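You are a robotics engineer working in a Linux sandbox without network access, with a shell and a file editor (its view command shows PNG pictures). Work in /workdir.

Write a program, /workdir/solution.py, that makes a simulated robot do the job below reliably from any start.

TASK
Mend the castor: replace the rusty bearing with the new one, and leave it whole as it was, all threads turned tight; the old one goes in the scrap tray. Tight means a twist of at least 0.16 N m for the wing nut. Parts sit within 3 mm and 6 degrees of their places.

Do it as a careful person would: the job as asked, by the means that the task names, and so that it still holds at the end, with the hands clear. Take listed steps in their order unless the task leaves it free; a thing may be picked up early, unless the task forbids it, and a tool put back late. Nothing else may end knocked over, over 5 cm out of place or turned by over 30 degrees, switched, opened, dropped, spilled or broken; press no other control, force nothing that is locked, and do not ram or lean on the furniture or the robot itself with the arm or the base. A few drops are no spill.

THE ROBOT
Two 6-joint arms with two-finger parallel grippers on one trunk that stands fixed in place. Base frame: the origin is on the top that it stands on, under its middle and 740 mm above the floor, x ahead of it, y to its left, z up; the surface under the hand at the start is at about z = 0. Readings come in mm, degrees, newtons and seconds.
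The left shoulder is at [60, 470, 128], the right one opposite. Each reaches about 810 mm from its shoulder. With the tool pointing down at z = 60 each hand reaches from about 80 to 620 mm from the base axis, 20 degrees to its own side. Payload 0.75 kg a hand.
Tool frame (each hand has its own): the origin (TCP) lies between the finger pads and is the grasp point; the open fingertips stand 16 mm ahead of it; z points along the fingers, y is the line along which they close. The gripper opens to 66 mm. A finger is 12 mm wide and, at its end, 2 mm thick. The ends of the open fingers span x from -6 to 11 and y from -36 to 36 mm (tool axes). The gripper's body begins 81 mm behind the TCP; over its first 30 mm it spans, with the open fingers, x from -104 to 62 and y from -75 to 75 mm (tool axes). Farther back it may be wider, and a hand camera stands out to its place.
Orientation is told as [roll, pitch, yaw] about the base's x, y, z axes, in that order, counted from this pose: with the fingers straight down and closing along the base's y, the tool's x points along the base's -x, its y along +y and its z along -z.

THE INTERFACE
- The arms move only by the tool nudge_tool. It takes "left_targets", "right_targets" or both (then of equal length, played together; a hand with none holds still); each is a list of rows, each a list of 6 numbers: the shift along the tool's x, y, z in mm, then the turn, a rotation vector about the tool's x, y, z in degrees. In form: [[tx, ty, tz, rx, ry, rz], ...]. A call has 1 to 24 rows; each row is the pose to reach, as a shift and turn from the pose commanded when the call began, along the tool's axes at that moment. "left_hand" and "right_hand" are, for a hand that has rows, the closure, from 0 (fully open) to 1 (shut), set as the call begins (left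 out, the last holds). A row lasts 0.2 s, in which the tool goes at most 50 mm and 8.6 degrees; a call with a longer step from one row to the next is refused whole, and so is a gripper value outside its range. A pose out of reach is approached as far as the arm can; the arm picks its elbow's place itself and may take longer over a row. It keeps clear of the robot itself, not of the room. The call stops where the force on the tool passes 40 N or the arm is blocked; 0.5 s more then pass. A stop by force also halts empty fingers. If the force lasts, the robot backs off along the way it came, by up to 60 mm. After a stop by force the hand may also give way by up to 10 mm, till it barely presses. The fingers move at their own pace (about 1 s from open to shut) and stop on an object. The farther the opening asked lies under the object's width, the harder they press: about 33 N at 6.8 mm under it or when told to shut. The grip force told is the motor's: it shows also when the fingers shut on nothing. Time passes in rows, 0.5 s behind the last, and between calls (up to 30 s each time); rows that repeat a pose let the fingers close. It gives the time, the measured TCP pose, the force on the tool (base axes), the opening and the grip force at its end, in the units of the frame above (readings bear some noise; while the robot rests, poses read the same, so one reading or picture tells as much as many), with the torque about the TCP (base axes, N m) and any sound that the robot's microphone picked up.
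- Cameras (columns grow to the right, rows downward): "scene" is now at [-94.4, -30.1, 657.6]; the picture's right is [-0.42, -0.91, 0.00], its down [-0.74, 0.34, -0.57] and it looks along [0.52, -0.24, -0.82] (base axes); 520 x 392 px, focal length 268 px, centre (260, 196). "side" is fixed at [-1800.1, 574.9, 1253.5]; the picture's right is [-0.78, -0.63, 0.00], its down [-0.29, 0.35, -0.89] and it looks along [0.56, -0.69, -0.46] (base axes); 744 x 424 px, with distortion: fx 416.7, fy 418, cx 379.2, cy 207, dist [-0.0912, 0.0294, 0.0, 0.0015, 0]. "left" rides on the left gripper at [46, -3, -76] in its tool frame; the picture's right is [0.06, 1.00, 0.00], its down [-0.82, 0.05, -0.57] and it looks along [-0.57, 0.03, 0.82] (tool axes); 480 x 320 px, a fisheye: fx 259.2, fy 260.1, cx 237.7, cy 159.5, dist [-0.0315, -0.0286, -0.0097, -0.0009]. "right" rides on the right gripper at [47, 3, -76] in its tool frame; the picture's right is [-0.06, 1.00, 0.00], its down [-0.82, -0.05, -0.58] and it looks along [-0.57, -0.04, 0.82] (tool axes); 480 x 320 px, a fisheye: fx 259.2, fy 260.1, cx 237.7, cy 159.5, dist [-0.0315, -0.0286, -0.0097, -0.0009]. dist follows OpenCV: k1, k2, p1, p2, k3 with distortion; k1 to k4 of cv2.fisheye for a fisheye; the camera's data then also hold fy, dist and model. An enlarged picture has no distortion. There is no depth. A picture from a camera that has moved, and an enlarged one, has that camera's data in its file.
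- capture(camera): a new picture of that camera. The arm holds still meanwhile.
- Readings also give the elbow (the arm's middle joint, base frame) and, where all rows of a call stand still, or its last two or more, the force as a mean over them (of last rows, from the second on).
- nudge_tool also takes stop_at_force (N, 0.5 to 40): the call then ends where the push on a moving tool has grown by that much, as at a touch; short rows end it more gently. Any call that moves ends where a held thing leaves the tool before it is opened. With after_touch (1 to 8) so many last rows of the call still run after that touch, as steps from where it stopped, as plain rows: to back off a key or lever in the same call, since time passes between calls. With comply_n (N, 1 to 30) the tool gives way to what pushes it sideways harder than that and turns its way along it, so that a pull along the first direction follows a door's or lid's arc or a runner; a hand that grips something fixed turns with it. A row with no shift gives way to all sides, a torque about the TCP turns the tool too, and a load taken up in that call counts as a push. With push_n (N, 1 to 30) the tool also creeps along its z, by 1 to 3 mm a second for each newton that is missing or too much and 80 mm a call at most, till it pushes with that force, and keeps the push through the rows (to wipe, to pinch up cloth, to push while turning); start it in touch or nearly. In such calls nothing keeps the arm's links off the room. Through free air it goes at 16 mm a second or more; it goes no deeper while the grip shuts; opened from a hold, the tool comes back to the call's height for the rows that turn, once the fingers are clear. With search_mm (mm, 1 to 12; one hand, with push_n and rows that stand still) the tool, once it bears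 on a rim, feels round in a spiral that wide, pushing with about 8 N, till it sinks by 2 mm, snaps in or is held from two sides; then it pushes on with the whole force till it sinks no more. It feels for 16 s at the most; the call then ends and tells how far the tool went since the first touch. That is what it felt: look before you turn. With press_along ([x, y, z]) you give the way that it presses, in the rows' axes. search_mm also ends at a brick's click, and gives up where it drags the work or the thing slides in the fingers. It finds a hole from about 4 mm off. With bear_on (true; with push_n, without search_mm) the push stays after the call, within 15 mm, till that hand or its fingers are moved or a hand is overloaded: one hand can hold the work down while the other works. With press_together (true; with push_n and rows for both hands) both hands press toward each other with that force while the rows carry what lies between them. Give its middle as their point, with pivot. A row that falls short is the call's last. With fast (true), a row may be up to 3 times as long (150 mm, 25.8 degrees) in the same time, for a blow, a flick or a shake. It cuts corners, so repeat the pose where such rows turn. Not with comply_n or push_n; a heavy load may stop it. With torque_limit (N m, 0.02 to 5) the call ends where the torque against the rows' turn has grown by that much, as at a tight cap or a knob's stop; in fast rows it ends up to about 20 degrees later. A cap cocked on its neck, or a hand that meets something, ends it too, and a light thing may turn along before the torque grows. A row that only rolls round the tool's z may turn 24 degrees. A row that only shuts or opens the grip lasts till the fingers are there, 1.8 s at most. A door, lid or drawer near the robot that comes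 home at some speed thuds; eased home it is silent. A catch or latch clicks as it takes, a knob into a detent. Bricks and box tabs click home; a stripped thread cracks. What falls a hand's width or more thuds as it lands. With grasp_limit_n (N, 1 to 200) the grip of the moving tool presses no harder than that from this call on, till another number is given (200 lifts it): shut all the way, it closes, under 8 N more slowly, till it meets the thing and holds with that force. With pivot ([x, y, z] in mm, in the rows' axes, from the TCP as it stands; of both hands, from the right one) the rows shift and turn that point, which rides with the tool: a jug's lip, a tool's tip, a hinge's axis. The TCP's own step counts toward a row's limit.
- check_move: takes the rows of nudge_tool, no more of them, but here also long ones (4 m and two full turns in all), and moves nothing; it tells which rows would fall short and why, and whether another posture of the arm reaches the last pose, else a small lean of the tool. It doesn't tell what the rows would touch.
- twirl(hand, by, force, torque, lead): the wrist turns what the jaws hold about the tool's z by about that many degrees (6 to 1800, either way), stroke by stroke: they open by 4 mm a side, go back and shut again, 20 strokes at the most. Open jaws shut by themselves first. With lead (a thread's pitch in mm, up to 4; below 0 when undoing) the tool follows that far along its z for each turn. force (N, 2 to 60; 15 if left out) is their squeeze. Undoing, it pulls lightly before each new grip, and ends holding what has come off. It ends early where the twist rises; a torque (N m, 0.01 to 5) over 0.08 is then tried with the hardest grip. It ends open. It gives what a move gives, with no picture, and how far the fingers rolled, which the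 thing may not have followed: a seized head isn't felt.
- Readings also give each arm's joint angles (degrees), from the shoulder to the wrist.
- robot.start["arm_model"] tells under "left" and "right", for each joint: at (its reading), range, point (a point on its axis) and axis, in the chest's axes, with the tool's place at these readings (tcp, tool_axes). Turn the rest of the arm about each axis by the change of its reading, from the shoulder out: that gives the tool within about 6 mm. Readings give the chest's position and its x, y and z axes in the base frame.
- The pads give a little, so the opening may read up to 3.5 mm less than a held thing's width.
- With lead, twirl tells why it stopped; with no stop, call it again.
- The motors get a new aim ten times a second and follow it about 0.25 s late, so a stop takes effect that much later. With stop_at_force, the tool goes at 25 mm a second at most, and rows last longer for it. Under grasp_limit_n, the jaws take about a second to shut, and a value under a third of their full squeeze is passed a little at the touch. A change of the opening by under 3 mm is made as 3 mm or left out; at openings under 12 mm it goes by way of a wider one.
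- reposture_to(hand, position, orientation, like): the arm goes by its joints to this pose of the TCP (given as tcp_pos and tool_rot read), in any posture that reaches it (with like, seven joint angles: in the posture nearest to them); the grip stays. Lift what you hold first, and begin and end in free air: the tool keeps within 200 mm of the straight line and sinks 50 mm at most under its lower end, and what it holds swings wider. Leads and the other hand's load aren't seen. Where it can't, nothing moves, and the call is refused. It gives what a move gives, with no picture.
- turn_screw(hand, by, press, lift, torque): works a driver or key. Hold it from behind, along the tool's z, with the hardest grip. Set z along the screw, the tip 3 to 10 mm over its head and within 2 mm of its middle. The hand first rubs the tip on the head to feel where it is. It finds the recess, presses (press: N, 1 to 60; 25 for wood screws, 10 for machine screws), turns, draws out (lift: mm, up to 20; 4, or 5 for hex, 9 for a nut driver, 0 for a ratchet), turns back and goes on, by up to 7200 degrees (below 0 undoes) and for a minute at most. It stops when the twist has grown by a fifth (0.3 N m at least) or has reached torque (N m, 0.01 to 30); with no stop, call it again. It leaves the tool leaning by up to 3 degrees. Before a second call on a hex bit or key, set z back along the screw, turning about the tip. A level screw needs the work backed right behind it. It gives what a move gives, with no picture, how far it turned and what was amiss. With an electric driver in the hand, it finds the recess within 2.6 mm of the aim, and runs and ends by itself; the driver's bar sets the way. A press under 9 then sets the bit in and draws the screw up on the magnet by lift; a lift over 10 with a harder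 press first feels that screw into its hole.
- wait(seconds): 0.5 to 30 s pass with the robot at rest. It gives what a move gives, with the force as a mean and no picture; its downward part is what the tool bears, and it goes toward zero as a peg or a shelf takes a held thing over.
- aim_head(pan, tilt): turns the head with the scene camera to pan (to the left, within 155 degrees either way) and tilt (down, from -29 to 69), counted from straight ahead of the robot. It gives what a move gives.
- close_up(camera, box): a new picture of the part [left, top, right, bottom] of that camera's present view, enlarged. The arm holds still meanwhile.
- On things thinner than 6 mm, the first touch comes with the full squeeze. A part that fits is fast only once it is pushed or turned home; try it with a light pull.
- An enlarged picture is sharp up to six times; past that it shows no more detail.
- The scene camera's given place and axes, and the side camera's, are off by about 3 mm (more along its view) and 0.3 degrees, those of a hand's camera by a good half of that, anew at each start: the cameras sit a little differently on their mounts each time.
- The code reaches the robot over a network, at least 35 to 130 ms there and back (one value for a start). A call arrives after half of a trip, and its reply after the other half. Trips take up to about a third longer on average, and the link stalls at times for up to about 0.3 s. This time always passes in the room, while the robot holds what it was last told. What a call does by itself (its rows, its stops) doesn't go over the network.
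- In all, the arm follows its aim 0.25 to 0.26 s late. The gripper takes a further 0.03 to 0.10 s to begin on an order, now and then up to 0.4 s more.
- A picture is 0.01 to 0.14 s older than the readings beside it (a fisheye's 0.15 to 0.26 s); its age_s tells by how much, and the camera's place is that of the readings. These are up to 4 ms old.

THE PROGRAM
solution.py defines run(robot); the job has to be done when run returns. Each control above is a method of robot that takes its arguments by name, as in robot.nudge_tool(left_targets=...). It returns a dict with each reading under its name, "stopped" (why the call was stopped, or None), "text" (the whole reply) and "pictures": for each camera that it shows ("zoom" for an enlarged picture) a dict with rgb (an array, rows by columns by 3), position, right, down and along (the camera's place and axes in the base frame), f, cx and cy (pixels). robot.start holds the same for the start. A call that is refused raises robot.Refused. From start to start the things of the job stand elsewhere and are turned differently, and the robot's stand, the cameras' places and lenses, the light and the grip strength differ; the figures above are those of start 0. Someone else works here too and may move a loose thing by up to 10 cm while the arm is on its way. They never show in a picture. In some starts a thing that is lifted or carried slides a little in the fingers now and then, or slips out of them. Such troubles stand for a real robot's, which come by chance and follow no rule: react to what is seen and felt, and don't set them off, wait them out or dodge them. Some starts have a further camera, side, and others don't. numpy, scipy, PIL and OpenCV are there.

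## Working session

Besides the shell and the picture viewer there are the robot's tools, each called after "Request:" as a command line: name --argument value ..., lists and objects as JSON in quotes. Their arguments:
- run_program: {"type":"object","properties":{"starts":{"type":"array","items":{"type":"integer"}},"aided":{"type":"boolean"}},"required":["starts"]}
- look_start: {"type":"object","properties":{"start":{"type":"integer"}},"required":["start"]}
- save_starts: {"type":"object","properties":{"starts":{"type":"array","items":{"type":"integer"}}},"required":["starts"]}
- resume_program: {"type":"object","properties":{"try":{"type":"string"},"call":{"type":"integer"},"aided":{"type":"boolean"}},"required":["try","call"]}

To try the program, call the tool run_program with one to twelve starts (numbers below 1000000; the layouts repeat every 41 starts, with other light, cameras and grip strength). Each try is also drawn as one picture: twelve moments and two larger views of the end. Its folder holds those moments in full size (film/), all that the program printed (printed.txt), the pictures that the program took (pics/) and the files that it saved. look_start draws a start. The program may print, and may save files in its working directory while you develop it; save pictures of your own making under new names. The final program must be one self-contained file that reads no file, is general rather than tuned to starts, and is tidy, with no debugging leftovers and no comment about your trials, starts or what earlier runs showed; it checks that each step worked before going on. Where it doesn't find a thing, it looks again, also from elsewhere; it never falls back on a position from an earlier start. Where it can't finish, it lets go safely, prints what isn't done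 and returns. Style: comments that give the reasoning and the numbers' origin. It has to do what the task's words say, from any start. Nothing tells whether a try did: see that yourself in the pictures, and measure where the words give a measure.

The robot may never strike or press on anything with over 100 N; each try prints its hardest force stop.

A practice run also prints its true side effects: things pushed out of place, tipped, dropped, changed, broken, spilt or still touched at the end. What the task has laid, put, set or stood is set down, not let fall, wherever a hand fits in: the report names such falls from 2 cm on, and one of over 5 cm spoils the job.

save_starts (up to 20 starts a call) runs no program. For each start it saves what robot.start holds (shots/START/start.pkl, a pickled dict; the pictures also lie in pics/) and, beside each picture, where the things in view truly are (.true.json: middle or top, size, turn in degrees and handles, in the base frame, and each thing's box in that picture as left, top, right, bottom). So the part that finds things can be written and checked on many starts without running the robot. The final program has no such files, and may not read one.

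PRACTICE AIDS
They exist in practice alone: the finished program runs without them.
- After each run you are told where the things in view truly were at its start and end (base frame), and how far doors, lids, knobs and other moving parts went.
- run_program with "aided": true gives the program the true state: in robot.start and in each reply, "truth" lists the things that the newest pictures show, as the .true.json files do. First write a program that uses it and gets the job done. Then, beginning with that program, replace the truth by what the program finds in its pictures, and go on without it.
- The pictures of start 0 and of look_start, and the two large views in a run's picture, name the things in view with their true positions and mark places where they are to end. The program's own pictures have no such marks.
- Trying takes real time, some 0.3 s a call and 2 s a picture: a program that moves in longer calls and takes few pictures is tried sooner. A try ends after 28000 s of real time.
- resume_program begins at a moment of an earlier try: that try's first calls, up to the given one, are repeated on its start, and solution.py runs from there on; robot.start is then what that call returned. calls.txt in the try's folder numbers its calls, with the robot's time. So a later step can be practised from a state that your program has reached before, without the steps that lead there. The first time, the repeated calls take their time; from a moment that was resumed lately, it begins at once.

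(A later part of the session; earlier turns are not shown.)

```bash
cd /workdir; cat src/a_core.py src/b_parts.py
```

```text
"""Mends the castor: takes it apart down to the rusty bearing, scraps that, and builds it up anew.

The head's camera tells where things lie. The arms' readings are millimetres and degrees off, so
each grip and each threading is guided by the hand's own camera: the parts' outlines are fitted
to the picture's edges, and the readings are corrected by the result. Units: mm, degrees, N.
"""
import contextlib
import itertools

import cv2
import numpy as np
from scipy import ndimage
from scipy.spatial.transform import Rotation

UP = np.array([0.0, 0.0, 1.0])
FLAT = np.array([1.0, 1.0, 0.0])
LEVEL = np.eye(3)
DOWN = np.diag([-1.0, 1.0, -1.0])  # the tool's axes at roll = pitch = yaw = 0
norm = np.linalg.norm


class Mishap(Exception):
    """A step went otherwise than planned: look again, and try anew."""


class Impasse(Exception):
    """The job can't be finished."""


def unit(v):
    return np.asarray(v, float) / np.maximum(norm(v, axis=-1, keepdims=True), 1e-12)


def rot(x=0.0, y=0.0, z=0.0):
    """The matrix of a rotation vector in degrees."""
    return Rotation.from_rotvec([x, y, z], degrees=True).as_matrix()


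def rotvec(R):
    return Rotation.from_matrix(R).as_rotvec(degrees=True)


def bearing_of(v):
    """The compass angle of a vector about the vertical, in degrees."""
    return np.degrees(np.arctan2(v[1], v[0]))


def toward(angle):
    return rot(z=angle)[:, 0]


def circle(radius, count=12):
    return radius * np.array([toward(360 * i / count) for i in range(count)])


def wrap(angle, period=360.0):
    return (angle + period / 2) % period - period / 2


def tilt_of(axis):
    return np.degrees(np.arccos(np.clip(axis[2], -1, 1)))


def tipped(axes):
    return tilt_of(axes[:, 2]) > 7


def righting(axis):
    """The shortest rotation that makes a unit vector vertical."""
    return rot(*unit(np.cross(axis, UP)) * tilt_of(axis))


def levelled(axes, up=UP):
    """These axes, turned so that `up`, a direction told in them, is vertical."""
    return righting(axes @ up) @ axes


def tool_axes(heading, lean, spin=0.0):
    """Fingers down, their tips leaning toward `heading`; with no spin they close square to it."""
    return rot(z=heading) @ rot(y=-lean) @ DOWN @ rot(z=spin)


# ---------------------------------------------------------------------------------------------
# Pictures, and shapes fitted to their edges
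# ---------------------------------------------------------------------------------------------

class View:
    """A picture with its camera, pinhole or fisheye."""

    def __init__(self, picture, camera, mat_hue):
        self.rgb, self.camera, self.mat_hue = np.asarray(picture["rgb"]), camera, mat_hue
        self.size = np.array(self.rgb.shape[1::-1])
        self.p = np.array(picture["position"], float)
        u, _, vt = np.linalg.svd(np.array([picture[k] for k in ("right", "down", "along")]).T)
        self.R = u @ vt
        self.f = np.array([picture["f"], picture.get("fy", picture["f"])], float)
        self.c = np.array([picture["cx"], picture["cy"]]) - 0.5  # array indices are pixel centres
        self.dist = picture["dist"] if picture.get("model") == "fisheye" else None
        self.blockers = []  # shapes in the way, with their poses in the camera's frame
        self.gradients = {}

    def stretch(self, angle):
        return 1 + sum(k * angle ** (2 * i + 2) for i, k in enumerate(self.dist))

    def project(self, points):
        q = (np.asarray(points, float) - self.p) @ self.R
        if self.dist is None:
            return q[..., :2] / np.maximum(q[..., 2:], 1e-3) * self.f + self.c
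        # The fisheye's polynomial holds to 1.2 rad, which lies beyond the picture's corners.
        angle = np.minimum(np.arctan2(norm(q[..., :2], axis=-1, keepdims=True), q[..., 2:]), 1.2)
        return unit(q[..., :2]) * angle * self.stretch(angle) * self.f + self.c

    def ray(self, pixels):
        m = (np.asarray(pixels, float) - self.c) / self.f
        radius = norm(m, axis=-1, keepdims=True)
        angle = np.arctan(radius)
        if self.dist is not None:
            for _ in range(12):
                angle = np.minimum(radius / self.stretch(angle), 1.2)
        return np.concatenate([unit(m) * np.sin(angle), np.cos(angle)], -1) @ self.R.T

    def on_plane(self, pixels, z):
        ray = self.ray(pixels)
        return self.p + ray * (z - self.p[2]) / np.minimum(ray[..., 2:], -1e-3)

    def block(self, shape, p, R):
        self.blockers.append((shape, self.R.T @ (p - self.p), self.R.T @ R))

    def shows(self, points):
        pixels, sight = self.project(points), (points - self.p) @ self.R
        seen = ((pixels > 3) & (pixels < self.size - 4)).all(-1)
        if self.dist is not None:
            seen &= norm((pixels - self.c) / self.f, axis=-1) < 0.96  # the fisheye's corners are black
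        for shape, p, R in self.blockers:
            # Only the stretch of each line of sight that passes the shape needs to be followed.
            near = unit(sight[seen]) * np.minimum(norm(sight[seen], axis=1, keepdims=True), norm(p) + 35)
            seen[seen] = ~shape.hides((near - p) @ R, -R.T @ p)
        return seen

    def colour(self, points):
        """Red and blue against green, in logarithms and counted from the mat's, and log brightness.

        The first two are a hue that stays the same in shadow and under any colour cast.
        """
        image = np.log(cv2.GaussianBlur(self.rgb.astype(np.float32), (0, 0), 1.0) + 6)
        red, green, blue = np.moveaxis(sample(image, np.atleast_3d(self.project(points).T).T), -1, 0)
        colour = np.stack([red - green, blue - green, (red + green + blue) / 3], -1)
        return colour.reshape(np.shape(points)) - [*self.mat_hue, 0]

    def edge_strength(self, pixels, normals, offsets, blur):
        """For each edge point, how much of an edge along it there is at each offset across it."""
        if blur not in self.gradients:
            # The root evens out the contrast between dark and bright parts.
            image = np.sqrt(self.rgb.astype(np.float32) / 255 + 0.02)
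            image = cv2.GaussianBlur(image, (0, 0), blur)
            self.gradients[blur] = [cv2.Sobel(image, -1, dx, 1 - dx, ksize=1) * blur / 2
                                    for dx in (1, 0)]
        nx, ny = normals[:, None, :1], normals[:, None, 1:]
        across = pixels[:, None] + normals[:, None] * np.asarray(offsets)[:, None]
        along = np.concatenate([ny, -nx], -1) * 1.5 * blur
        gx, gy = (sum(sample(g, across + k * along) for k in (-1, 0, 1)) / 3
                  for g in self.gradients[blur])
        return np.maximum(norm(gx * nx + gy * ny, axis=2) - 1.5 * norm(gx * ny - gy * nx, axis=2), 0)


def sample(image, pixels):
    pixels = np.asarray(pixels, np.float32)
    return cv2.remap(image, pixels[..., 0], pixels[..., 1], cv2.INTER_LINEAR)


class Turned:
    """A solid of revolution about z; its outline runs anticlockwise in (radius, height)."""
    CELL = 0.2  # mm, of the raster that tells inside from outside
    STEP = 1.6  # mm between edge points

    def __init__(self, outline):
        self.outline = np.array(outline, float)
        self.floor = self.outline[:, 1].min() - 1
        corners = (self.outline - [0, self.floor]) / self.CELL
        corners[corners[:, 0] == 0, 0] = -10
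        raster = np.zeros(corners.max(0)[::-1].astype(int) + 5, np.uint8)
        cv2.fillPoly(raster, [np.round(corners * 16).astype(np.int32)], 1, shift=4)
        # Shrunk by a cell, so that a solid doesn't hide its own visible edges.
        self.raster = cv2.erode(raster, np.ones((3, 3), np.uint8)).astype(bool)

    def section(self, radius, height):
        rows, columns = self.raster.shape
        return self.raster[np.clip(np.round((height - self.floor) / self.CELL), 0, rows - 1).astype(int),
                           np.minimum(np.round(radius / self.CELL), columns - 1).astype(int)]

    def holds(self, points):
        return self.section(np.hypot(points[..., 0], points[..., 1]), points[..., 2])

    def corners(self):
        return np.vstack([circle(r) + z * UP for r, z in self.outline])

    def edges(self, eye):
        """Points, tangents and weights of the contours and sharp rims that face the eye."""
        sides = np.roll(self.outline, -1, 0) - self.outline
        normals = unit(sides[:, ::-1] * [1, -1])
        eye_radius, eye_angle = max(np.hypot(*eye[:2]), 1e-6), np.arctan2(eye[1], eye[0])
        for i, (r, z) in enumerate(self.outline):
            if r > 0:
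                t = np.linspace(0, 2 * np.pi, int(2 * np.pi * r / self.STEP), endpoint=False)
                before, after = (n[0] * (eye_radius * np.cos(t) - r) + n[1] * (eye[2] - z) > 0
                                 for n in (normals[i - 1], normals[i]))
                contour = (before != after) & (sides[i - 1] @ normals[i] > 0)
                keep = contour | (before & after & (normals[i - 1] @ normals[i] < 0.8))
                t = t[keep] + eye_angle
                # A rim between two visible faces is fainter and less sure than a contour.
                yield (np.c_[r * np.cos(t), r * np.sin(t), np.full(len(t), z)],
                       np.c_[-np.sin(t), np.cos(t), 0 * t], np.where(contour[keep], 1, 0.5))
            count = int(norm(sides[i]) / self.STEP + 0.5)
            if normals[i, 0] > 1e-3 and count:
                cosine = (r - normals[i, 1] * (eye[2] - z) / normals[i, 0]) / eye_radius
                line = self.outline[i] + np.outer((np.arange(count) + 0.5) / count, sides[i])
                for sign in (1, -1) if abs(cosine) < 1 else ():
                    plane = np.array([toward(np.degrees(eye_angle + sign * np.arccos(cosine))), UP])
                    yield line @ plane, np.tile(unit(sides[i]) @ plane, (count, 1)), np.ones(count)


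class Wings(Turned):
    """Two flat wings along x with that outline and thickness."""

    def __init__(self, outline, thickness):
        super().__init__(outline)
        self.half = thickness / 2

    def holds(self, points):
        return self.section(abs(points[..., 0]), points[..., 2]) & (abs(points[..., 1]) < self.half - 0.2)

    def corners(self):
        return np.array([(x * r, y * self.half, z) for r, z in self.outline for x in (-1, 1) for y in (-1, 1)])

    def edges(self, eye):
        for start, side in zip(self.outline, np.diff(self.outline, axis=0)):
            count = int(norm(side) / self.STEP + 1)
            line = start + np.outer((np.arange(count) + 0.5) / count, side)
            for plane in (np.array([[1.0, 0, 0], UP]), np.array([[-1.0, 0, 0], UP])):
                for y in (-self.half, self.half):
                    yield (line @ plane + [0, y, 0], np.tile(unit(side) @ plane, (count, 1)),
                           np.full(count, 0.7))


class Box:
    """A block between two corners, perhaps with another one as a hollow in it."""

    def __init__(self, low, high, hollow=None):
        self.low, self.high, self.hollow = np.array(low, float), np.array(high, float), hollow

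    def holds(self, points, skin=0.3):
        inside = ((points > self.low + skin) & (points < self.high - skin)).all(-1)
        return inside & ~self.hollow.holds(points, -skin) if self.hollow else inside

    def edges(self, eye):
        """The level edges, short of the corners, which may be rounded."""
        for axis, across in ((0, 1), (1, 0)):
            along = np.arange(self.low[axis] + 7, self.high[axis] - 7, 4.0)
            for side, level in itertools.product((self.low, self.high), repeat=2):
                points = np.outer(along, LEVEL[axis]) + side[across] * LEVEL[across] + level[2] * UP
                yield points, np.tile(LEVEL[axis], (len(along), 1)), np.ones(len(along))
        if self.hollow:
            yield from self.hollow.edges(eye)


class Shape:
    """Solids, each with its offset from the shape's origin."""
    STRIDES = np.r_[np.arange(0.5, 10, 0.5), np.arange(10, 120, 1.2)]  # mm along a line of sight

    def __init__(self, solids=(), placed=()):
        self.solids = [(solid, np.zeros(3)) for solid in solids] + list(placed)

    def hides(self, points, eye):
        sight = points[:, None] + unit(eye - points)[:, None] * self.STRIDES[:, None]
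        return np.any([solid.holds(sight - at).any(1) for solid, at in self.solids], 0)

    def edges(self, eye):
        pieces = [(points + at, tangents, weights) for solid, at in self.solids
                  for points, tangents, weights in solid.edges(eye - at)]
        points, tangents, weights = map(np.concatenate, zip(*pieces))
        seen = ~self.hides(points, eye)
        return points[seen], tangents[seen], weights[seen]


class Fit:
    """The pose (p, R) at which a shape's edges lie best on a picture's, near a first guess.

    `play` (mm) and `turn` (degrees, about `pivot`) tell how unsure that guess is along the
    base's axes. `quality` is the share of the visible edges that the picture bears out.
    """
    # A shape in its true pose has some 0.7 to 0.9, since steel mirrors the mat and so loses
    # edges; chance gives up to about 0.45.
    GOOD, FAIR = 0.65, 0.52

    def __init__(self, view, shape, p, R, play, turn, pivot=(0, 0, 0)):
        self.view, self.shape, self.pivot = view, shape, np.array(pivot, float)
        self.p, self.R, self.moved, self.quality = np.array(p, float), R, np.zeros(6), 0.0
        self.prior = np.r_[np.broadcast_to(play, 3), np.broadcast_to(turn, 3)] + 1e-4
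        spread, random = np.diag(self.prior), np.random.default_rng(0)
        for blur in (2.0, 1.4):
            if not self.linearise():
                return
            self.search(spread, blur, random)
            # What is left to find afterwards: half the first guess's spread, or some 3 pixels.
            known = np.diag(4 / self.prior ** 2) + self.J.T @ self.J / len(self.J) / 9
            spread = np.linalg.cholesky(np.linalg.inv(known))
        for reach in (4.0, 3.0, 2.5, 2.5):
            if not self.linearise():
                return
            self.refine(reach)

    def linearise(self):
        """Project the edges; J tells how far each moves across itself per mm and degree."""
        view = self.view
        points, tangents, weights = self.shape.edges(self.R.T @ (view.p - self.p))
        points, tangents = points @ self.R.T + self.p, tangents @ self.R.T
        seen = view.shows(points)
        points, tangents, self.weights = points[seen], tangents[seen], weights[seen]
        self.pixels = view.project(points)
        self.normals = unit(view.project(points + 0.05 * tangents) - self.pixels)[:, ::-1] * [-1, 1]
        shift = np.stack([((view.project(points + 0.05 * axis) - self.pixels) * self.normals).sum(1)
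                          for axis in np.eye(3)], 1) / 0.05
        self.J = np.c_[shift, np.radians(np.cross(points - self.p - self.R @ self.pivot, shift))]
        return len(points) >= 20

    def step(self, change):
        pivot = self.p + self.R @ self.pivot
        self.R = rot(*change[3:]) @ self.R
        self.p = pivot + change[:3] - self.R @ self.pivot
        self.moved += change

    def search(self, spread, blur, random):
        """Try random poses in ever smaller clouds round the best ones."""
        reach = int(np.clip(3 * norm(self.J @ spread, axis=1).max() + 4, 6, 90))
        strength = self.view.edge_strength(self.pixels, self.normals,
                                           np.arange(-reach, reach + 0.1, 0.5), blur)
        strength /= strength + 0.015  # about the picture's grain: any clear edge counts alike
        strength -= 0.7 * ndimage.uniform_filter1d(strength, 41, axis=1, mode="nearest")  # clutter
        strength *= self.weights[:, None] / self.weights.sum()
        best = np.zeros((1, 6))
        for scale, count in ((1, 5000), (0.4, 2500), (0.2, 1500), (0.08, 1000)):
            cloud = random.normal(size=(count, 6)) @ spread.T * scale
            tried = np.vstack([best, best[random.integers(len(best), size=count)] + cloud])
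            cells = np.clip(np.round((tried @ self.J.T + reach) * 2), 0, 4 * reach).astype(int)
            score = strength[np.arange(len(strength)), cells].sum(1)
            score -= 0.004 * (((self.moved + tried) / self.prior) ** 2).sum(1)
            best = tried[np.argsort(-score)[:max(3, int(60 * scale))]]
        self.step(best[0])

    def refine(self, reach):
        """Pull each point to the nearest clear edge within `reach` pixels, by robust least squares."""
        offsets = np.arange(-reach - 0.5, reach + 0.6, 0.5)
        strength = self.view.edge_strength(self.pixels, self.normals, offsets, 1.0)
        middle = strength[:, 1:-1]
        appeal = middle / (middle + 0.02) * np.exp(-0.85 * (offsets[1:-1] / reach) ** 2)
        appeal *= (middle >= strength[:, :-2]) & (middle > strength[:, 2:])
        peak = appeal.argmax(1) + 1
        a, b, c = (strength[np.arange(len(peak)), peak + k] for k in (-1, 0, 1))
        clear = np.clip(b / 0.012 - 0.25, 0, 1) * (appeal.max(1) > 0)
        miss = np.where(clear > 0, offsets[peak] + 0.25 * (a - c) / np.minimum(a - 2 * b + c, -1e-9), 0)
        change = np.zeros(6)
        for _ in range(5):
            # Neighbouring points err alike, so all together count as 60 at most.
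            w = self.weights * clear * min(1, 60 / len(miss)) / (1 + ((miss - self.J @ change) / 0.9) ** 2) ** 2
            change = np.linalg.solve(self.J.T @ (self.J * w[:, None]) + np.diag(self.prior ** -2),
                                     self.J.T @ (w * miss) - self.moved / self.prior ** 2)
        self.step(change)
        self.borne_out = (clear > 0.3) & (abs(miss - self.J @ change) < 1.5)
        self.quality = self.weights @ self.borne_out / self.weights.sum()


def find_pose(view, shape, p, R, play, turn, pivot=(0, 0, 0)):
    """A Fit; where the first guess proves too far off, one from a wider search or from guesses round it."""
    best = Fit(view, shape, p, R, play, turn, pivot)
    tries = [(p, wider, Fit.GOOD) for wider in (2, 4)]
    tries += [(p + view.R @ aside * play, 1.5, Fit.FAIR + 0.04) for aside in np.vstack([circle(3, 6), circle(6, 12)])]
    for start, wider, enough in tries:
        if best.quality < enough:
            rough = Fit(view, shape, start, R, np.multiply(play, wider), np.multiply(turn, wider ** 0.7), pivot)
            fine = Fit(view, shape, rough.p, rough.R, play, turn, pivot)
            best = fine if fine.quality > best.quality + 0.05 else best
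    return best


# ---------------------------------------------------------------------------------------------
# The hand, the castor and its parts. Sizes are the gripper's data, or read off the pictures.
# ---------------------------------------------------------------------------------------------

TIP = np.array([3.7, 0.0, 15.0])  # the middle between the fingertips, in the tool frame
OPEN = 66.0


class Fingers:
    """The two V-shaped fingers at some opening, in the tool frame."""

    def __init__(self, gap):
        self.half = gap / 2

    @staticmethod
    def section(back):
        """So far behind the tips: half the width, and the inner and outer face beyond the gap."""
        return 5.5 + 0.38 * back, 0.1 * back - 0.7, 2 + 0.42 * back

    def holds(self, points):
        back, out = TIP[2] + 0.5 - points[..., 2], abs(points[..., 1]) - self.half
        width, inner, outer = self.section(back)
        return (back > 0) & (back < 70) & (abs(points[..., 0] - TIP[0]) < width) & (out > inner) & (out < outer)

    def edges(self, _eye):
        """The three edges of each tip that the hand's camera sees against the background."""
        lines = ((-1.2, -0.2, [9.9, 0, 0]), (-1.2, -0.2, [-11.3, 3.1, -30]), (8.7, 1.3, [3.4, 8.5, -18]))
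        points, tangents = zip(*((([x, self.half + y, TIP[2]] + np.multiply(way, t)) * side, unit(way) * side)
                                 for x, y, way in lines for t in np.linspace(0.08, 0.92, 12)
                                 for side in ([1, 1, 1], [1, -1, 1])))
        return np.array(points), np.array(tangents), np.ones(len(points))

    def hull(self):
        return np.array([[TIP[0] + x * width, side * (self.half + y), TIP[2] - back, 0]
                         for back in (0, 4, 9, 16, 25, 36, 50, 65, 80)
                         for width, *faces in [self.section(back)]
                         for x, y, side in itertools.product((-1, 0, 1), faces, (-1, 1))])


# Balls (x, y, z, radius) that outline the gripper: its rail, the bracket, the camera, the motor.
BODY = np.array([*itertools.product((-30, 0, 30), np.linspace(-75, 75, 9), (-81, -111), [0]),
                 *itertools.product((-104, -80, -55), (-25, 0, 25), (-100, -145), [0]),
                 (50, 0, -80, 18), (50, 0, -110, 18), (0, 0, -150, 40), (0, 0, -200, 40)])

# Hues as View.colour gives them. Dark plastic has the hue of steel, at a third of its brightness.
HUES = {"mat": (0, 0), "blue": (0, 0.45), "orange": (0.85, -0.55), "red": (1.3, 0), "gold": (0.42, -0.6),
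        "rust": (0.72, -0.12), "grey": (0.2, 0.12)}


def hue_is(colour, name):
    """Whether that is the nearest of the known hues."""
    nearest = norm(colour[..., None, :2] - np.array(list(HUES.values())), axis=-1).argmin(-1)
    return nearest == list(HUES).index(name)


def ring(outer, height, bore=7.1, mouth=7.5):
    return Turned([(bore, 0), (outer, 0), (outer, height), (mouth, height)])


class Part:
    """A loose part; heights count from its foot.

    seat: the foot's height on the castor; width: between the fingers; hold: the height of the
    fingertips on it, above any wider part below; squeeze: the grip, gentle on rubber and plastic;
    rests: the tilts about its x at which it can lie still, and look otherwise than upright.
    """

    def __init__(self, name, solids, hue, seat, width, hold, squeeze=200, rests=(90,)):
        self.name, self.solids, self.shape, self.hue = name, solids, Shape(solids), hue
        self.seat, self.width, self.hold, self.squeeze, self.rests = seat, width, hold, squeeze, rests
        outlines = np.vstack([solid.outline for solid in solids])
        self.radius, self.height = outlines.max(0)
        self.middle = UP * self.height / 2
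        self.waist = UP * outlines[outlines[:, 0] == self.radius, 1].mean()
        self.corners = np.vstack([solid.corners() for solid in solids])
        # The nut's hub is gripped on the tool's axis, so that the wrist can roll about it.
        self.winged = len(solids) > 1
        self.pinch = TIP * [not self.winged, 1, 1]

    def span(self, axes):
        """The fingers' gap on it. One that has tipped over is gripped where it is widest."""
        return 2 * self.radius if tipped(axes) else self.width


OLD = Part("rusty bearing", [ring(26, 9)], "rust", seat=128, width=52, hold=2.5)
NEW = Part("new bearing", [ring(26, 9)], "gold", seat=128, width=52, hold=2.5)
RACE = Part("top race", [ring(28, 7.8)], "grey", seat=137, width=56, hold=1.5)
COVER = Part("dust cover", [Turned([(7, 0), (29, 0), (29, 6.9), (27.5, 8), (14, 12), (7.5, 11.8)])],
             "grey", seat=145, width=58, hold=2.0, squeeze=32, rests=(90, 180))
SLEEVE = Part("steel sleeve", [ring(11, 30)], "grey", seat=157, width=22, hold=14.0)
BUMPER = Part("red bumper", [Turned([(12.5, 0), (25.5, 0), (27.3, 0.5), (28.5, 1.8), (29, 3.5), (29, 18.5),
                                     (28.5, 20.2), (27.3, 21.5), (25.5, 22), (16, 22), (12.2, 19.8)])],
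              "red", seat=157, width=58, hold=8.0, squeeze=15)
WASHER = Part("thick washer", [ring(18, 6, mouth=7.1)], "grey", seat=187, width=35, hold=0.0)
NUT = Part("wing nut", [Turned([(6.5, 0), (11.7, 0), (10, 14.5), (6.5, 14.5)]),
                        Wings([(11, 3), (20.5, 7.3), (22, 9), (25.3, 21.3), (23.3, 24), (17, 24), (10, 14.5)], 4.6)],
           "grey", seat=193.8, width=22, hold=6.0, squeeze=20, rests=(90, 132, 180))
KEPT = [RACE, COVER, SLEEVE, BUMPER, WASHER, NUT]  # in the order of the leaflet, from the bearing up

STEM_TOP = 212.3
THREAD_END = 204.2  # the nut's foot, where it leaves the thread
PITCH = 1.75  # M12
STEM = Turned([(0, 120), (24.5, 120), (24.3, 128), (5.95, 128), (5.95, 209.6), (4.9, STEM_TOP), (0, STEM_TOP)])
# The castor's frame has its origin on the table under the stem, and its x toward the wheel.
PLATE = Box((-54, -53, 0), (114, 53, 9))
FRAME = [Box((0, -34, 0), (68, 34, 35)), Box((-16, -17, 0), (84, 17, 110)),  # chocks, wheel
         Box((-26, -26, 0), (26, 26, 121)), Box((20, -31, 0), (52, 31, 100))]  # the fork's head, its legs
TRAY = Box((-55, -65, 0), (55, 65, 28), Box((-52, -62, 4), (52, 62, 28)))
```

```bash
cd /workdir; cat src/c_arm.py
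```

```text
# ---------------------------------------------------------------------------------------------
# The arms
# ---------------------------------------------------------------------------------------------

class Link:
    """Calls the robot and remembers the newest value of every reading."""

    def __init__(self, robot):
        self.robot, self.state, self.mat_hues = robot, dict(robot.start), {}

    def __call__(self, control, **arguments):
        try:
            reply = getattr(self.robot, control)(**arguments)
        except self.robot.Refused as refusal:
            raise Mishap(f"{control} was refused: {refusal}") from None
        self.state.update(reply)
        return reply

    def picture(self, camera, box=None):
        if box is None:
            picture = self("capture", camera=camera)["pictures"][camera]
        else:
            picture = self("close_up", camera=camera, box=[float(b) for b in box])["pictures"]["zoom"]
        return View(picture, camera, self.mat_hues.get(camera, np.zeros(2)))

    def learn_hue(self, view, points):
        """Most of these points are on the mat: that gives its hue as this camera sees it."""
        view.mat_hue = view.mat_hue + np.median(view.colour(points[view.shows(points)]), 0)[:2]
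        self.mat_hues[view.camera] = view.mat_hue


class Chain:
    """An arm's kinematics, from the model that the robot gives of itself."""
    JOINTS = [0, 1, 3, 4, 5, 6]  # the third of the seven readings belongs to no joint

    def __init__(self, model, chest, chest_axes):
        frame = np.array(chest_axes, float).T
        self.rest = np.array(model["at"], float)[self.JOINTS]
        self.range = np.array(model["range"], float)[self.JOINTS]
        self.points = np.array(model["point"], float)[self.JOINTS] @ frame.T + chest
        self.axes = unit(np.array(model["axis"], float)[self.JOINTS] @ frame.T)
        self.p = frame @ model["tcp"] + chest
        u, _, vt = np.linalg.svd(frame @ np.array(model["tool_axes"]).T)
        self.R = u @ vt
        self.shoulder, elbow, wrist = self.points[[1, 2, 4]]
        self.length, self.hand = norm(elbow - self.shoulder) + norm(wrist - elbow), norm(self.p - wrist)

    def links(self, q):
        """The TCP's place and axes, and a point on each joint with its axis."""
        R, t, points, axes = LEVEL, np.zeros(3), [], []
        turns = Rotation.from_rotvec(self.axes * (q - self.rest)[:, None], degrees=True).as_matrix()
        for turn, point, axis in zip(turns, self.points, self.axes):
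            points.append(R @ point + t)
            axes.append(R @ axis)
            R, t = R @ turn, t + R @ (point - turn @ point)
        return R @ self.p + t, R @ self.R, np.array(points), np.array(axes)

    def forward(self, q):
        """The TCP's place and axes, and their change per degree of each joint."""
        p, R, points, axes = self.links(q)
        return p, R, np.vstack([np.radians(np.cross(axes, p - points)).T, axes.T])

    def inverse(self, p, R, q=None):
        if q is None:
            q = self.rest.copy()
            if R[2, 0] < -0.65:
                q[4] = -30  # to lean by over 40 degrees, the wrist bends the other way
            q[0] += self.axes[0, 2] * wrap(bearing_of(p - self.hand * R[:, 2] - self.shoulder))
            q[5] += rotvec(R @ self.forward(q)[1].T) @ self.forward(q)[2][3:, 5]
        for _ in range(30):
            at, axes, J = self.forward(q)
            step = np.linalg.solve(J.T @ J + 1e-4 * np.eye(6), J.T @ np.r_[p - at, rotvec(R @ axes.T)])
            q = q + step * min(1, 15 / max(abs(step).max(), 1e-9))
            if abs(step).max() < 0.01:
                break
        return q

    def slack(self, p, R):
        """How much farther the wrist could be from the shoulder, in mm."""
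        return self.length - norm(p - self.hand * R[:, 2] - self.shoulder)


class Arm:
    """Moves one arm. Its poses are true ones: the readings, corrected by what its camera saw."""
    PLAY = np.array([0.25, 0.58, 0.30, 0.2, 0.08, 0.2])  # degrees that friction keeps each joint behind
    NEAR = (115, 0, 365, 250)  # the part of the hand's picture that holds the fingertips and the work

    def __init__(self, link, side):
        self.link, self.side, state = link, side, link.state
        self.chain = Chain(state["arm_model"][side], np.array(state["chest position"]), state["chest axes"])
        self.lag = np.zeros(6)
        self.shift, self.skew = np.zeros(3), LEVEL  # from the pose as read to the true one
        self.errors = []  # poses, each with the shift and skew that were seen there
        self.mount = None  # from the camera's given place to its true one, in the tool frame
        self.part, self.grasp = None, None  # what is held, and its pose in the tool frame
        self.grip_lean = 0.0  # see load_lean: what that was when the part was gripped
        self.askew = False  # whether the part had tipped over by then, or has pivoted since

    def reading(self, name):
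        return np.array(self.link.state[f"{self.side}_{name}"], float)

    def read_pose(self):
        turn = Rotation.from_euler("xyz", self.reading("tool_rot"), degrees=True)
        return self.reading("tcp_pos"), turn.as_matrix() @ DOWN

    def pose(self):
        p, R = self.read_pose()
        return p + self.shift, self.skew @ R

    def tip(self):
        p, R = self.pose()
        return p + R @ TIP

    def gap(self):
        return float(self.reading("finger_gap"))

    def load(self):
        """The pose of the part that is held."""
        p, R = self.pose()
        return p + R @ self.grasp[0], R @ self.grasp[1]

    def set_load(self, place, axes):
        p, R = self.pose()
        self.grasp = R.T @ (place - p), R.T @ axes

    def load_lean(self):
        """The lean of the hand at which the held part is upright."""
        return bearing_of(-self.grasp[1][[2, 0], 2])

    def pose_for_load(self, place, heading):
        """The tool's pose that has the held part upright with its foot at this place."""
        R = tool_axes(heading, 0)
        R = righting(R @ self.grasp[1][:, 2]) @ R
        return place - R @ self.grasp[0], R

    def joints(self):
        """The joint angles, which are read to 0.1 degree, refined by the finer reading of the pose."""
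        q = self.reading("joint angles")[Chain.JOINTS]
        (p, R), (at, axes, J) = self.read_pose(), self.chain.forward(q)
        sure = 1 / np.repeat([0.15, 0.06], 3)
        A, miss = J * sure[:, None], sure * np.r_[p - at, rotvec(R @ axes.T)]
        return q + np.clip(np.linalg.solve(A.T @ A + np.eye(6) / 0.04 ** 2, A.T @ miss), -0.1, 0.1)

    def slack(self, p, R):
        return self.chain.slack(p - self.shift, self.skew.T @ R)

    def joints_for(self, p, R, slack=10):
        """The joint angles for a pose, or None if it leaves less slack: so many mm, or half as many degrees."""
        if self.slack(p, R) < slack:
            return None
        q = self.chain.inverse(p - self.shift, self.skew.T @ R)
        # Rolled by more than 117 degrees, the gripper's bracket would come against the forearm.
        spare = min(*(q - self.chain.range[:, 0]), *(self.chain.range[:, 1] - q), 117 - abs(q[5]))
        return q if spare > slack / 2 and norm(self.chain.forward(q)[0] + self.shift - p) < 1 else None

    def heading(self, p):
        """The way that the arm points when it reaches for p."""
        return bearing_of(p - self.chain.shoulder)

    def nudge(self, rows, gap=None, **options):
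        if gap is not None:
            options[f"{self.side}_hand"] = float(np.clip(1 - gap / OPEN, 0, 1))
        stopped = self.link("nudge_tool", **{f"{self.side}_targets": rows}, **options)["stopped"]
        if self.part and (self.gap() < self.part.width - 9 or "left the tool" in (stopped or "")):
            name, self.part, self.lag = self.part.name, None, np.zeros(6)
            raise Mishap(f"the {name} has left the fingers")
        if stopped:
            self.lag = np.zeros(6)
            if not {"torque_limit", "search_mm", "stop_at_force"} & options.keys():
                raise Mishap(stopped)
        return stopped

    def drive(self, path, rest=0, **options):
        """Play a list of joint angles, one a row, each led by the play of its joints."""
        path, rows = [self.joints()] + list(path), []
        p0, R0, _ = self.chain.forward(path[0] + self.lag)
        for i in range(1, len(path)):
            trend = path[min(i + 2, len(path) - 1)] - path[max(min(i - 1, len(path) - 4), 0)]
            self.lag += (np.sign(trend) * self.PLAY - self.lag) * np.clip((abs(trend) - 0.03) / 0.05, 0, 1)
            p, R, _ = self.chain.forward(path[i] + self.lag)
            rows.append(np.r_[R0.T @ (p - p0), rotvec(R0.T @ R)].tolist())
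        if norm(rows[0][:3]) > 45 or norm(rows[0][3:]) > 7.5:  # the arm has fallen behind by nearly a row's limit
            rows.insert(0, [value / 2 for value in rows[0]])
        self.nudge(rows + rows[-1:] * rest, **options)
        self.lag = np.clip(path[-1] + self.lag - self.joints(), -self.PLAY, self.PLAY)

    @staticmethod
    def easing(distance, angle, speed):
        """Row by row, the share of a move that starts and ends softly (250 mm/s^2, 30 degrees/s)."""
        seconds = max(1.5 * distance / speed, 1.5 * angle / 30, np.sqrt(6 * distance / 250))
        count = max(int(np.ceil(seconds / 0.2)), 1)
        t = np.arange(1, count + 1) / count
        return t * t * (3 - 2 * t)

    def play(self, path, rest=0, **options):
        """Like drive, in as many calls as it takes."""
        for start in range(0, len(path), 21):
            self.drive(path[start:start + 21], rest * (start + 21 >= len(path)), **options)

    def swing(self, goal, **options):
        """Go to these joint angles, each joint at a steady share of its way."""
        q = self.joints()
        poses = [self.chain.forward(q + (goal - q) * t) for t in np.linspace(0, 1, 7)]
        distance = 6 * max(norm(a[0] - b[0]) for a, b in zip(poses, poses[1:]))
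        angle = 6 * max(norm(rotvec(a[1].T @ b[1])) for a, b in zip(poses, poses[1:]))
        self.play([q + (goal - q) * t for t in self.easing(distance, angle, 190)], **options)

    def line(self, p, R=None, speed=80, **options):
        """Go in a straight line."""
        (p0, R0), path = self.pose(), [self.joints()]
        at, axes, _ = self.chain.forward(path[0])
        turn = rotvec((R0 if R is None else R) @ R0.T)
        for t in self.easing(norm(p - p0), norm(turn), speed):
            step = at + (p - p0) * t, rot(*turn * t) @ axes
            if self.chain.slack(*step) < min(1, self.chain.slack(at, axes)):
                raise Mishap("a straight move would lead out of reach")
            path.append(self.chain.inverse(*step, path[-1]))
        self.play(path[1:], **options)

    def trim(self, p, R, **options):
        """Make up a small miss, if possible without the shoulder's joints, which move in jerks."""
        q, (p0, R0) = self.joints(), self.pose()
        J, miss = self.chain.forward(q)[2], np.r_[p - p0, rotvec(R @ R0.T)]
        sure = 1 / np.array([0.3, 0.3, 0.5, 0.8, 0.8, 0.8])  # mm and degrees that matter alike
        choices = []
        for free, price in (([2, 3, 4, 5], 0), ([0, 2, 3, 4, 5], 1), ([1, 2, 3, 4, 5], 5), (range(6), 6)):
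            A, step = J[:, free] * sure[:, None], np.zeros(6)
            step[list(free)] = np.linalg.solve(A.T @ A + np.eye(len(free)), A.T @ (sure * miss))
            choices.append((norm(sure * (J @ step - miss)) ** 2 + price, step))
        step = min(choices, key=lambda choice: choice[0])[1]
        self.drive([q + step * t for t in (0.3, 0.7, 1)], **options)

    def reach(self, p, R, within=1.0, tries=4, **options):
        """Go to a pose and make up for what the soft joints fall short."""
        for _ in range(tries):
            p0, R0 = self.pose()
            angle = norm(rotvec(R @ R0.T))
            if norm((p - p0) / within) < 1 and angle < 2:
                break
            (self.trim if norm(p - p0) < 10 and angle < 3 else self.line)(p, R, **options)

    def roll(self, angle, rise=0.0, pace=22.5, **options):
        """Turn about the tool's z, clockwise from above, by `pace` degrees a row."""
        count = max(int(np.ceil(abs(angle) / pace)), 1)
        return self.nudge([[0, 0, -rise * i / count, 0, 0, angle * i / count] for i in range(1, count + 1)],
                          **options)

    def press(self, force, rows=8, way=-UP, **options):
        """Creep along `way` till the hand presses with this force, or back till it does no more."""
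        self.nudge([[0.0] * 6] * rows, push_n=force, press_along=(way @ self.read_pose()[1]).tolist(), **options)

    def relax(self):
        """Sink to a touch. That stop unbends the arm, which would else spring aside when the fingers open."""
        self.nudge([[*(-8 * UP @ self.read_pose()[1]), 0, 0, 0]], stop_at_force=1)

    def open(self, gap=OPEN):
        self.part = None
        self.nudge([[0.0] * 6], gap)

    def take(self, part, place, axes):
        """Shut the fingers on a part in that pose; their gap tells whether they have got it."""
        self.nudge([[0.0] * 6], 0, grasp_limit_n=part.squeeze)
        # The fingers part toward their roots; their pads give by up to 3.5 mm, and rubber a little more.
        parting = max(Fingers.section((self.tip() - place - axes @ part.waist) @ self.pose()[1][:, 2])[1], 0)
        if not -4.5 < self.gap() + 2 * parting - part.span(axes) < 2.5 + 2 * parting:
            raise Mishap(f"the fingers are {self.gap():.0f} mm apart on the {part.name}")
        self.set_load(place, axes)
        self.part, self.askew, self.grip_lean = part, tipped(axes), self.load_lean()

    def look(self, box=NEAR):
        """A picture from the hand, with the camera's true place and the fingers marked as in the way."""
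        view = self.link.picture(self.side, box)
        p, R = self.read_pose()
        view.p = p + self.shift + self.skew @ (view.p - p + R @ self.mount)
        view.R = self.skew @ view.R
        view.block(Shape([Fingers(self.gap())]), *self.pose())
        if self.part:
            self.check_load(view)
        return view

    def check_load(self, view):
        """See how the held part really sits, since it may slide in the fingers, or pivot between them."""
        part, (place, axes) = self.part, self.load()
        pinch = (part.hold + 3) * UP
        fit = find_pose(view, part.shape, place, axes, 2, 3, pinch)
        for angle in (15, -15, 30, -30, 45, -45, 60, -60):
            if fit.quality < Fit.GOOD:
                turned = rot(*angle * self.pose()[1][:, 1]) @ axes
                rough = Fit(view, part.shape, place + (axes - turned) @ pinch, turned, 3, 6, pinch)
                fine = Fit(view, part.shape, rough.p, rough.R, 2, 3, pinch)
                fit = fine if fine.quality > max(fit.quality, Fit.FAIR) + 0.08 else fit
        view.load_seen = fit.quality > Fit.FAIR
        if view.load_seen:
            self.set_load(fit.p, fit.R)
            self.askew |= abs(self.load_lean() - self.grip_lean) > 18
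        view.block(part.shape, *self.load())

    def calibrate(self):
        """Find how the camera really sits on the hand, from where it sees the fingertips."""
        view, (p, R) = self.link.picture(self.side, self.NEAR), self.read_pose()
        fit = Fit(view, Fingers(self.gap()), p, R, 2.5, 0)
        if fit.quality > 0.8:
            self.mount = R.T @ (p - fit.p)
            # The upper third of the picture lies between the fingertips and the foot of the arm.
            pixels = np.array(list(itertools.product(*np.linspace((9, 9), view.size * [0.98, 0.35], 30).T)))
            self.link.learn_hue(view, view.p + 300 * view.ray(pixels))

    def correct(self, view, fit, place, up=UP, keep=True):
        """What was fitted is known to be at `place`, its `up` vertical: blame the difference on the readings."""
        (p, R), back = self.pose(), righting(fit.R @ up)
        self.shift, self.skew = self.shift + place + back @ (p - fit.p) - p, back @ self.skew
        view.p, view.R = place + back @ (view.p - fit.p), back @ view.R
        if keep:
            self.errors = [error for error in self.errors if norm(error[0] - p) > 25] + [(p, R, self.shift, self.skew)]

    def recall(self, p, R):
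        """Expect the readings to err at this pose as they did at the most similar one."""
        if self.errors:
            self.shift, self.skew = min(self.errors, key=lambda error: norm(error[0] - p)
                                        + norm(rotvec(error[1].T @ R)))[2:]
```

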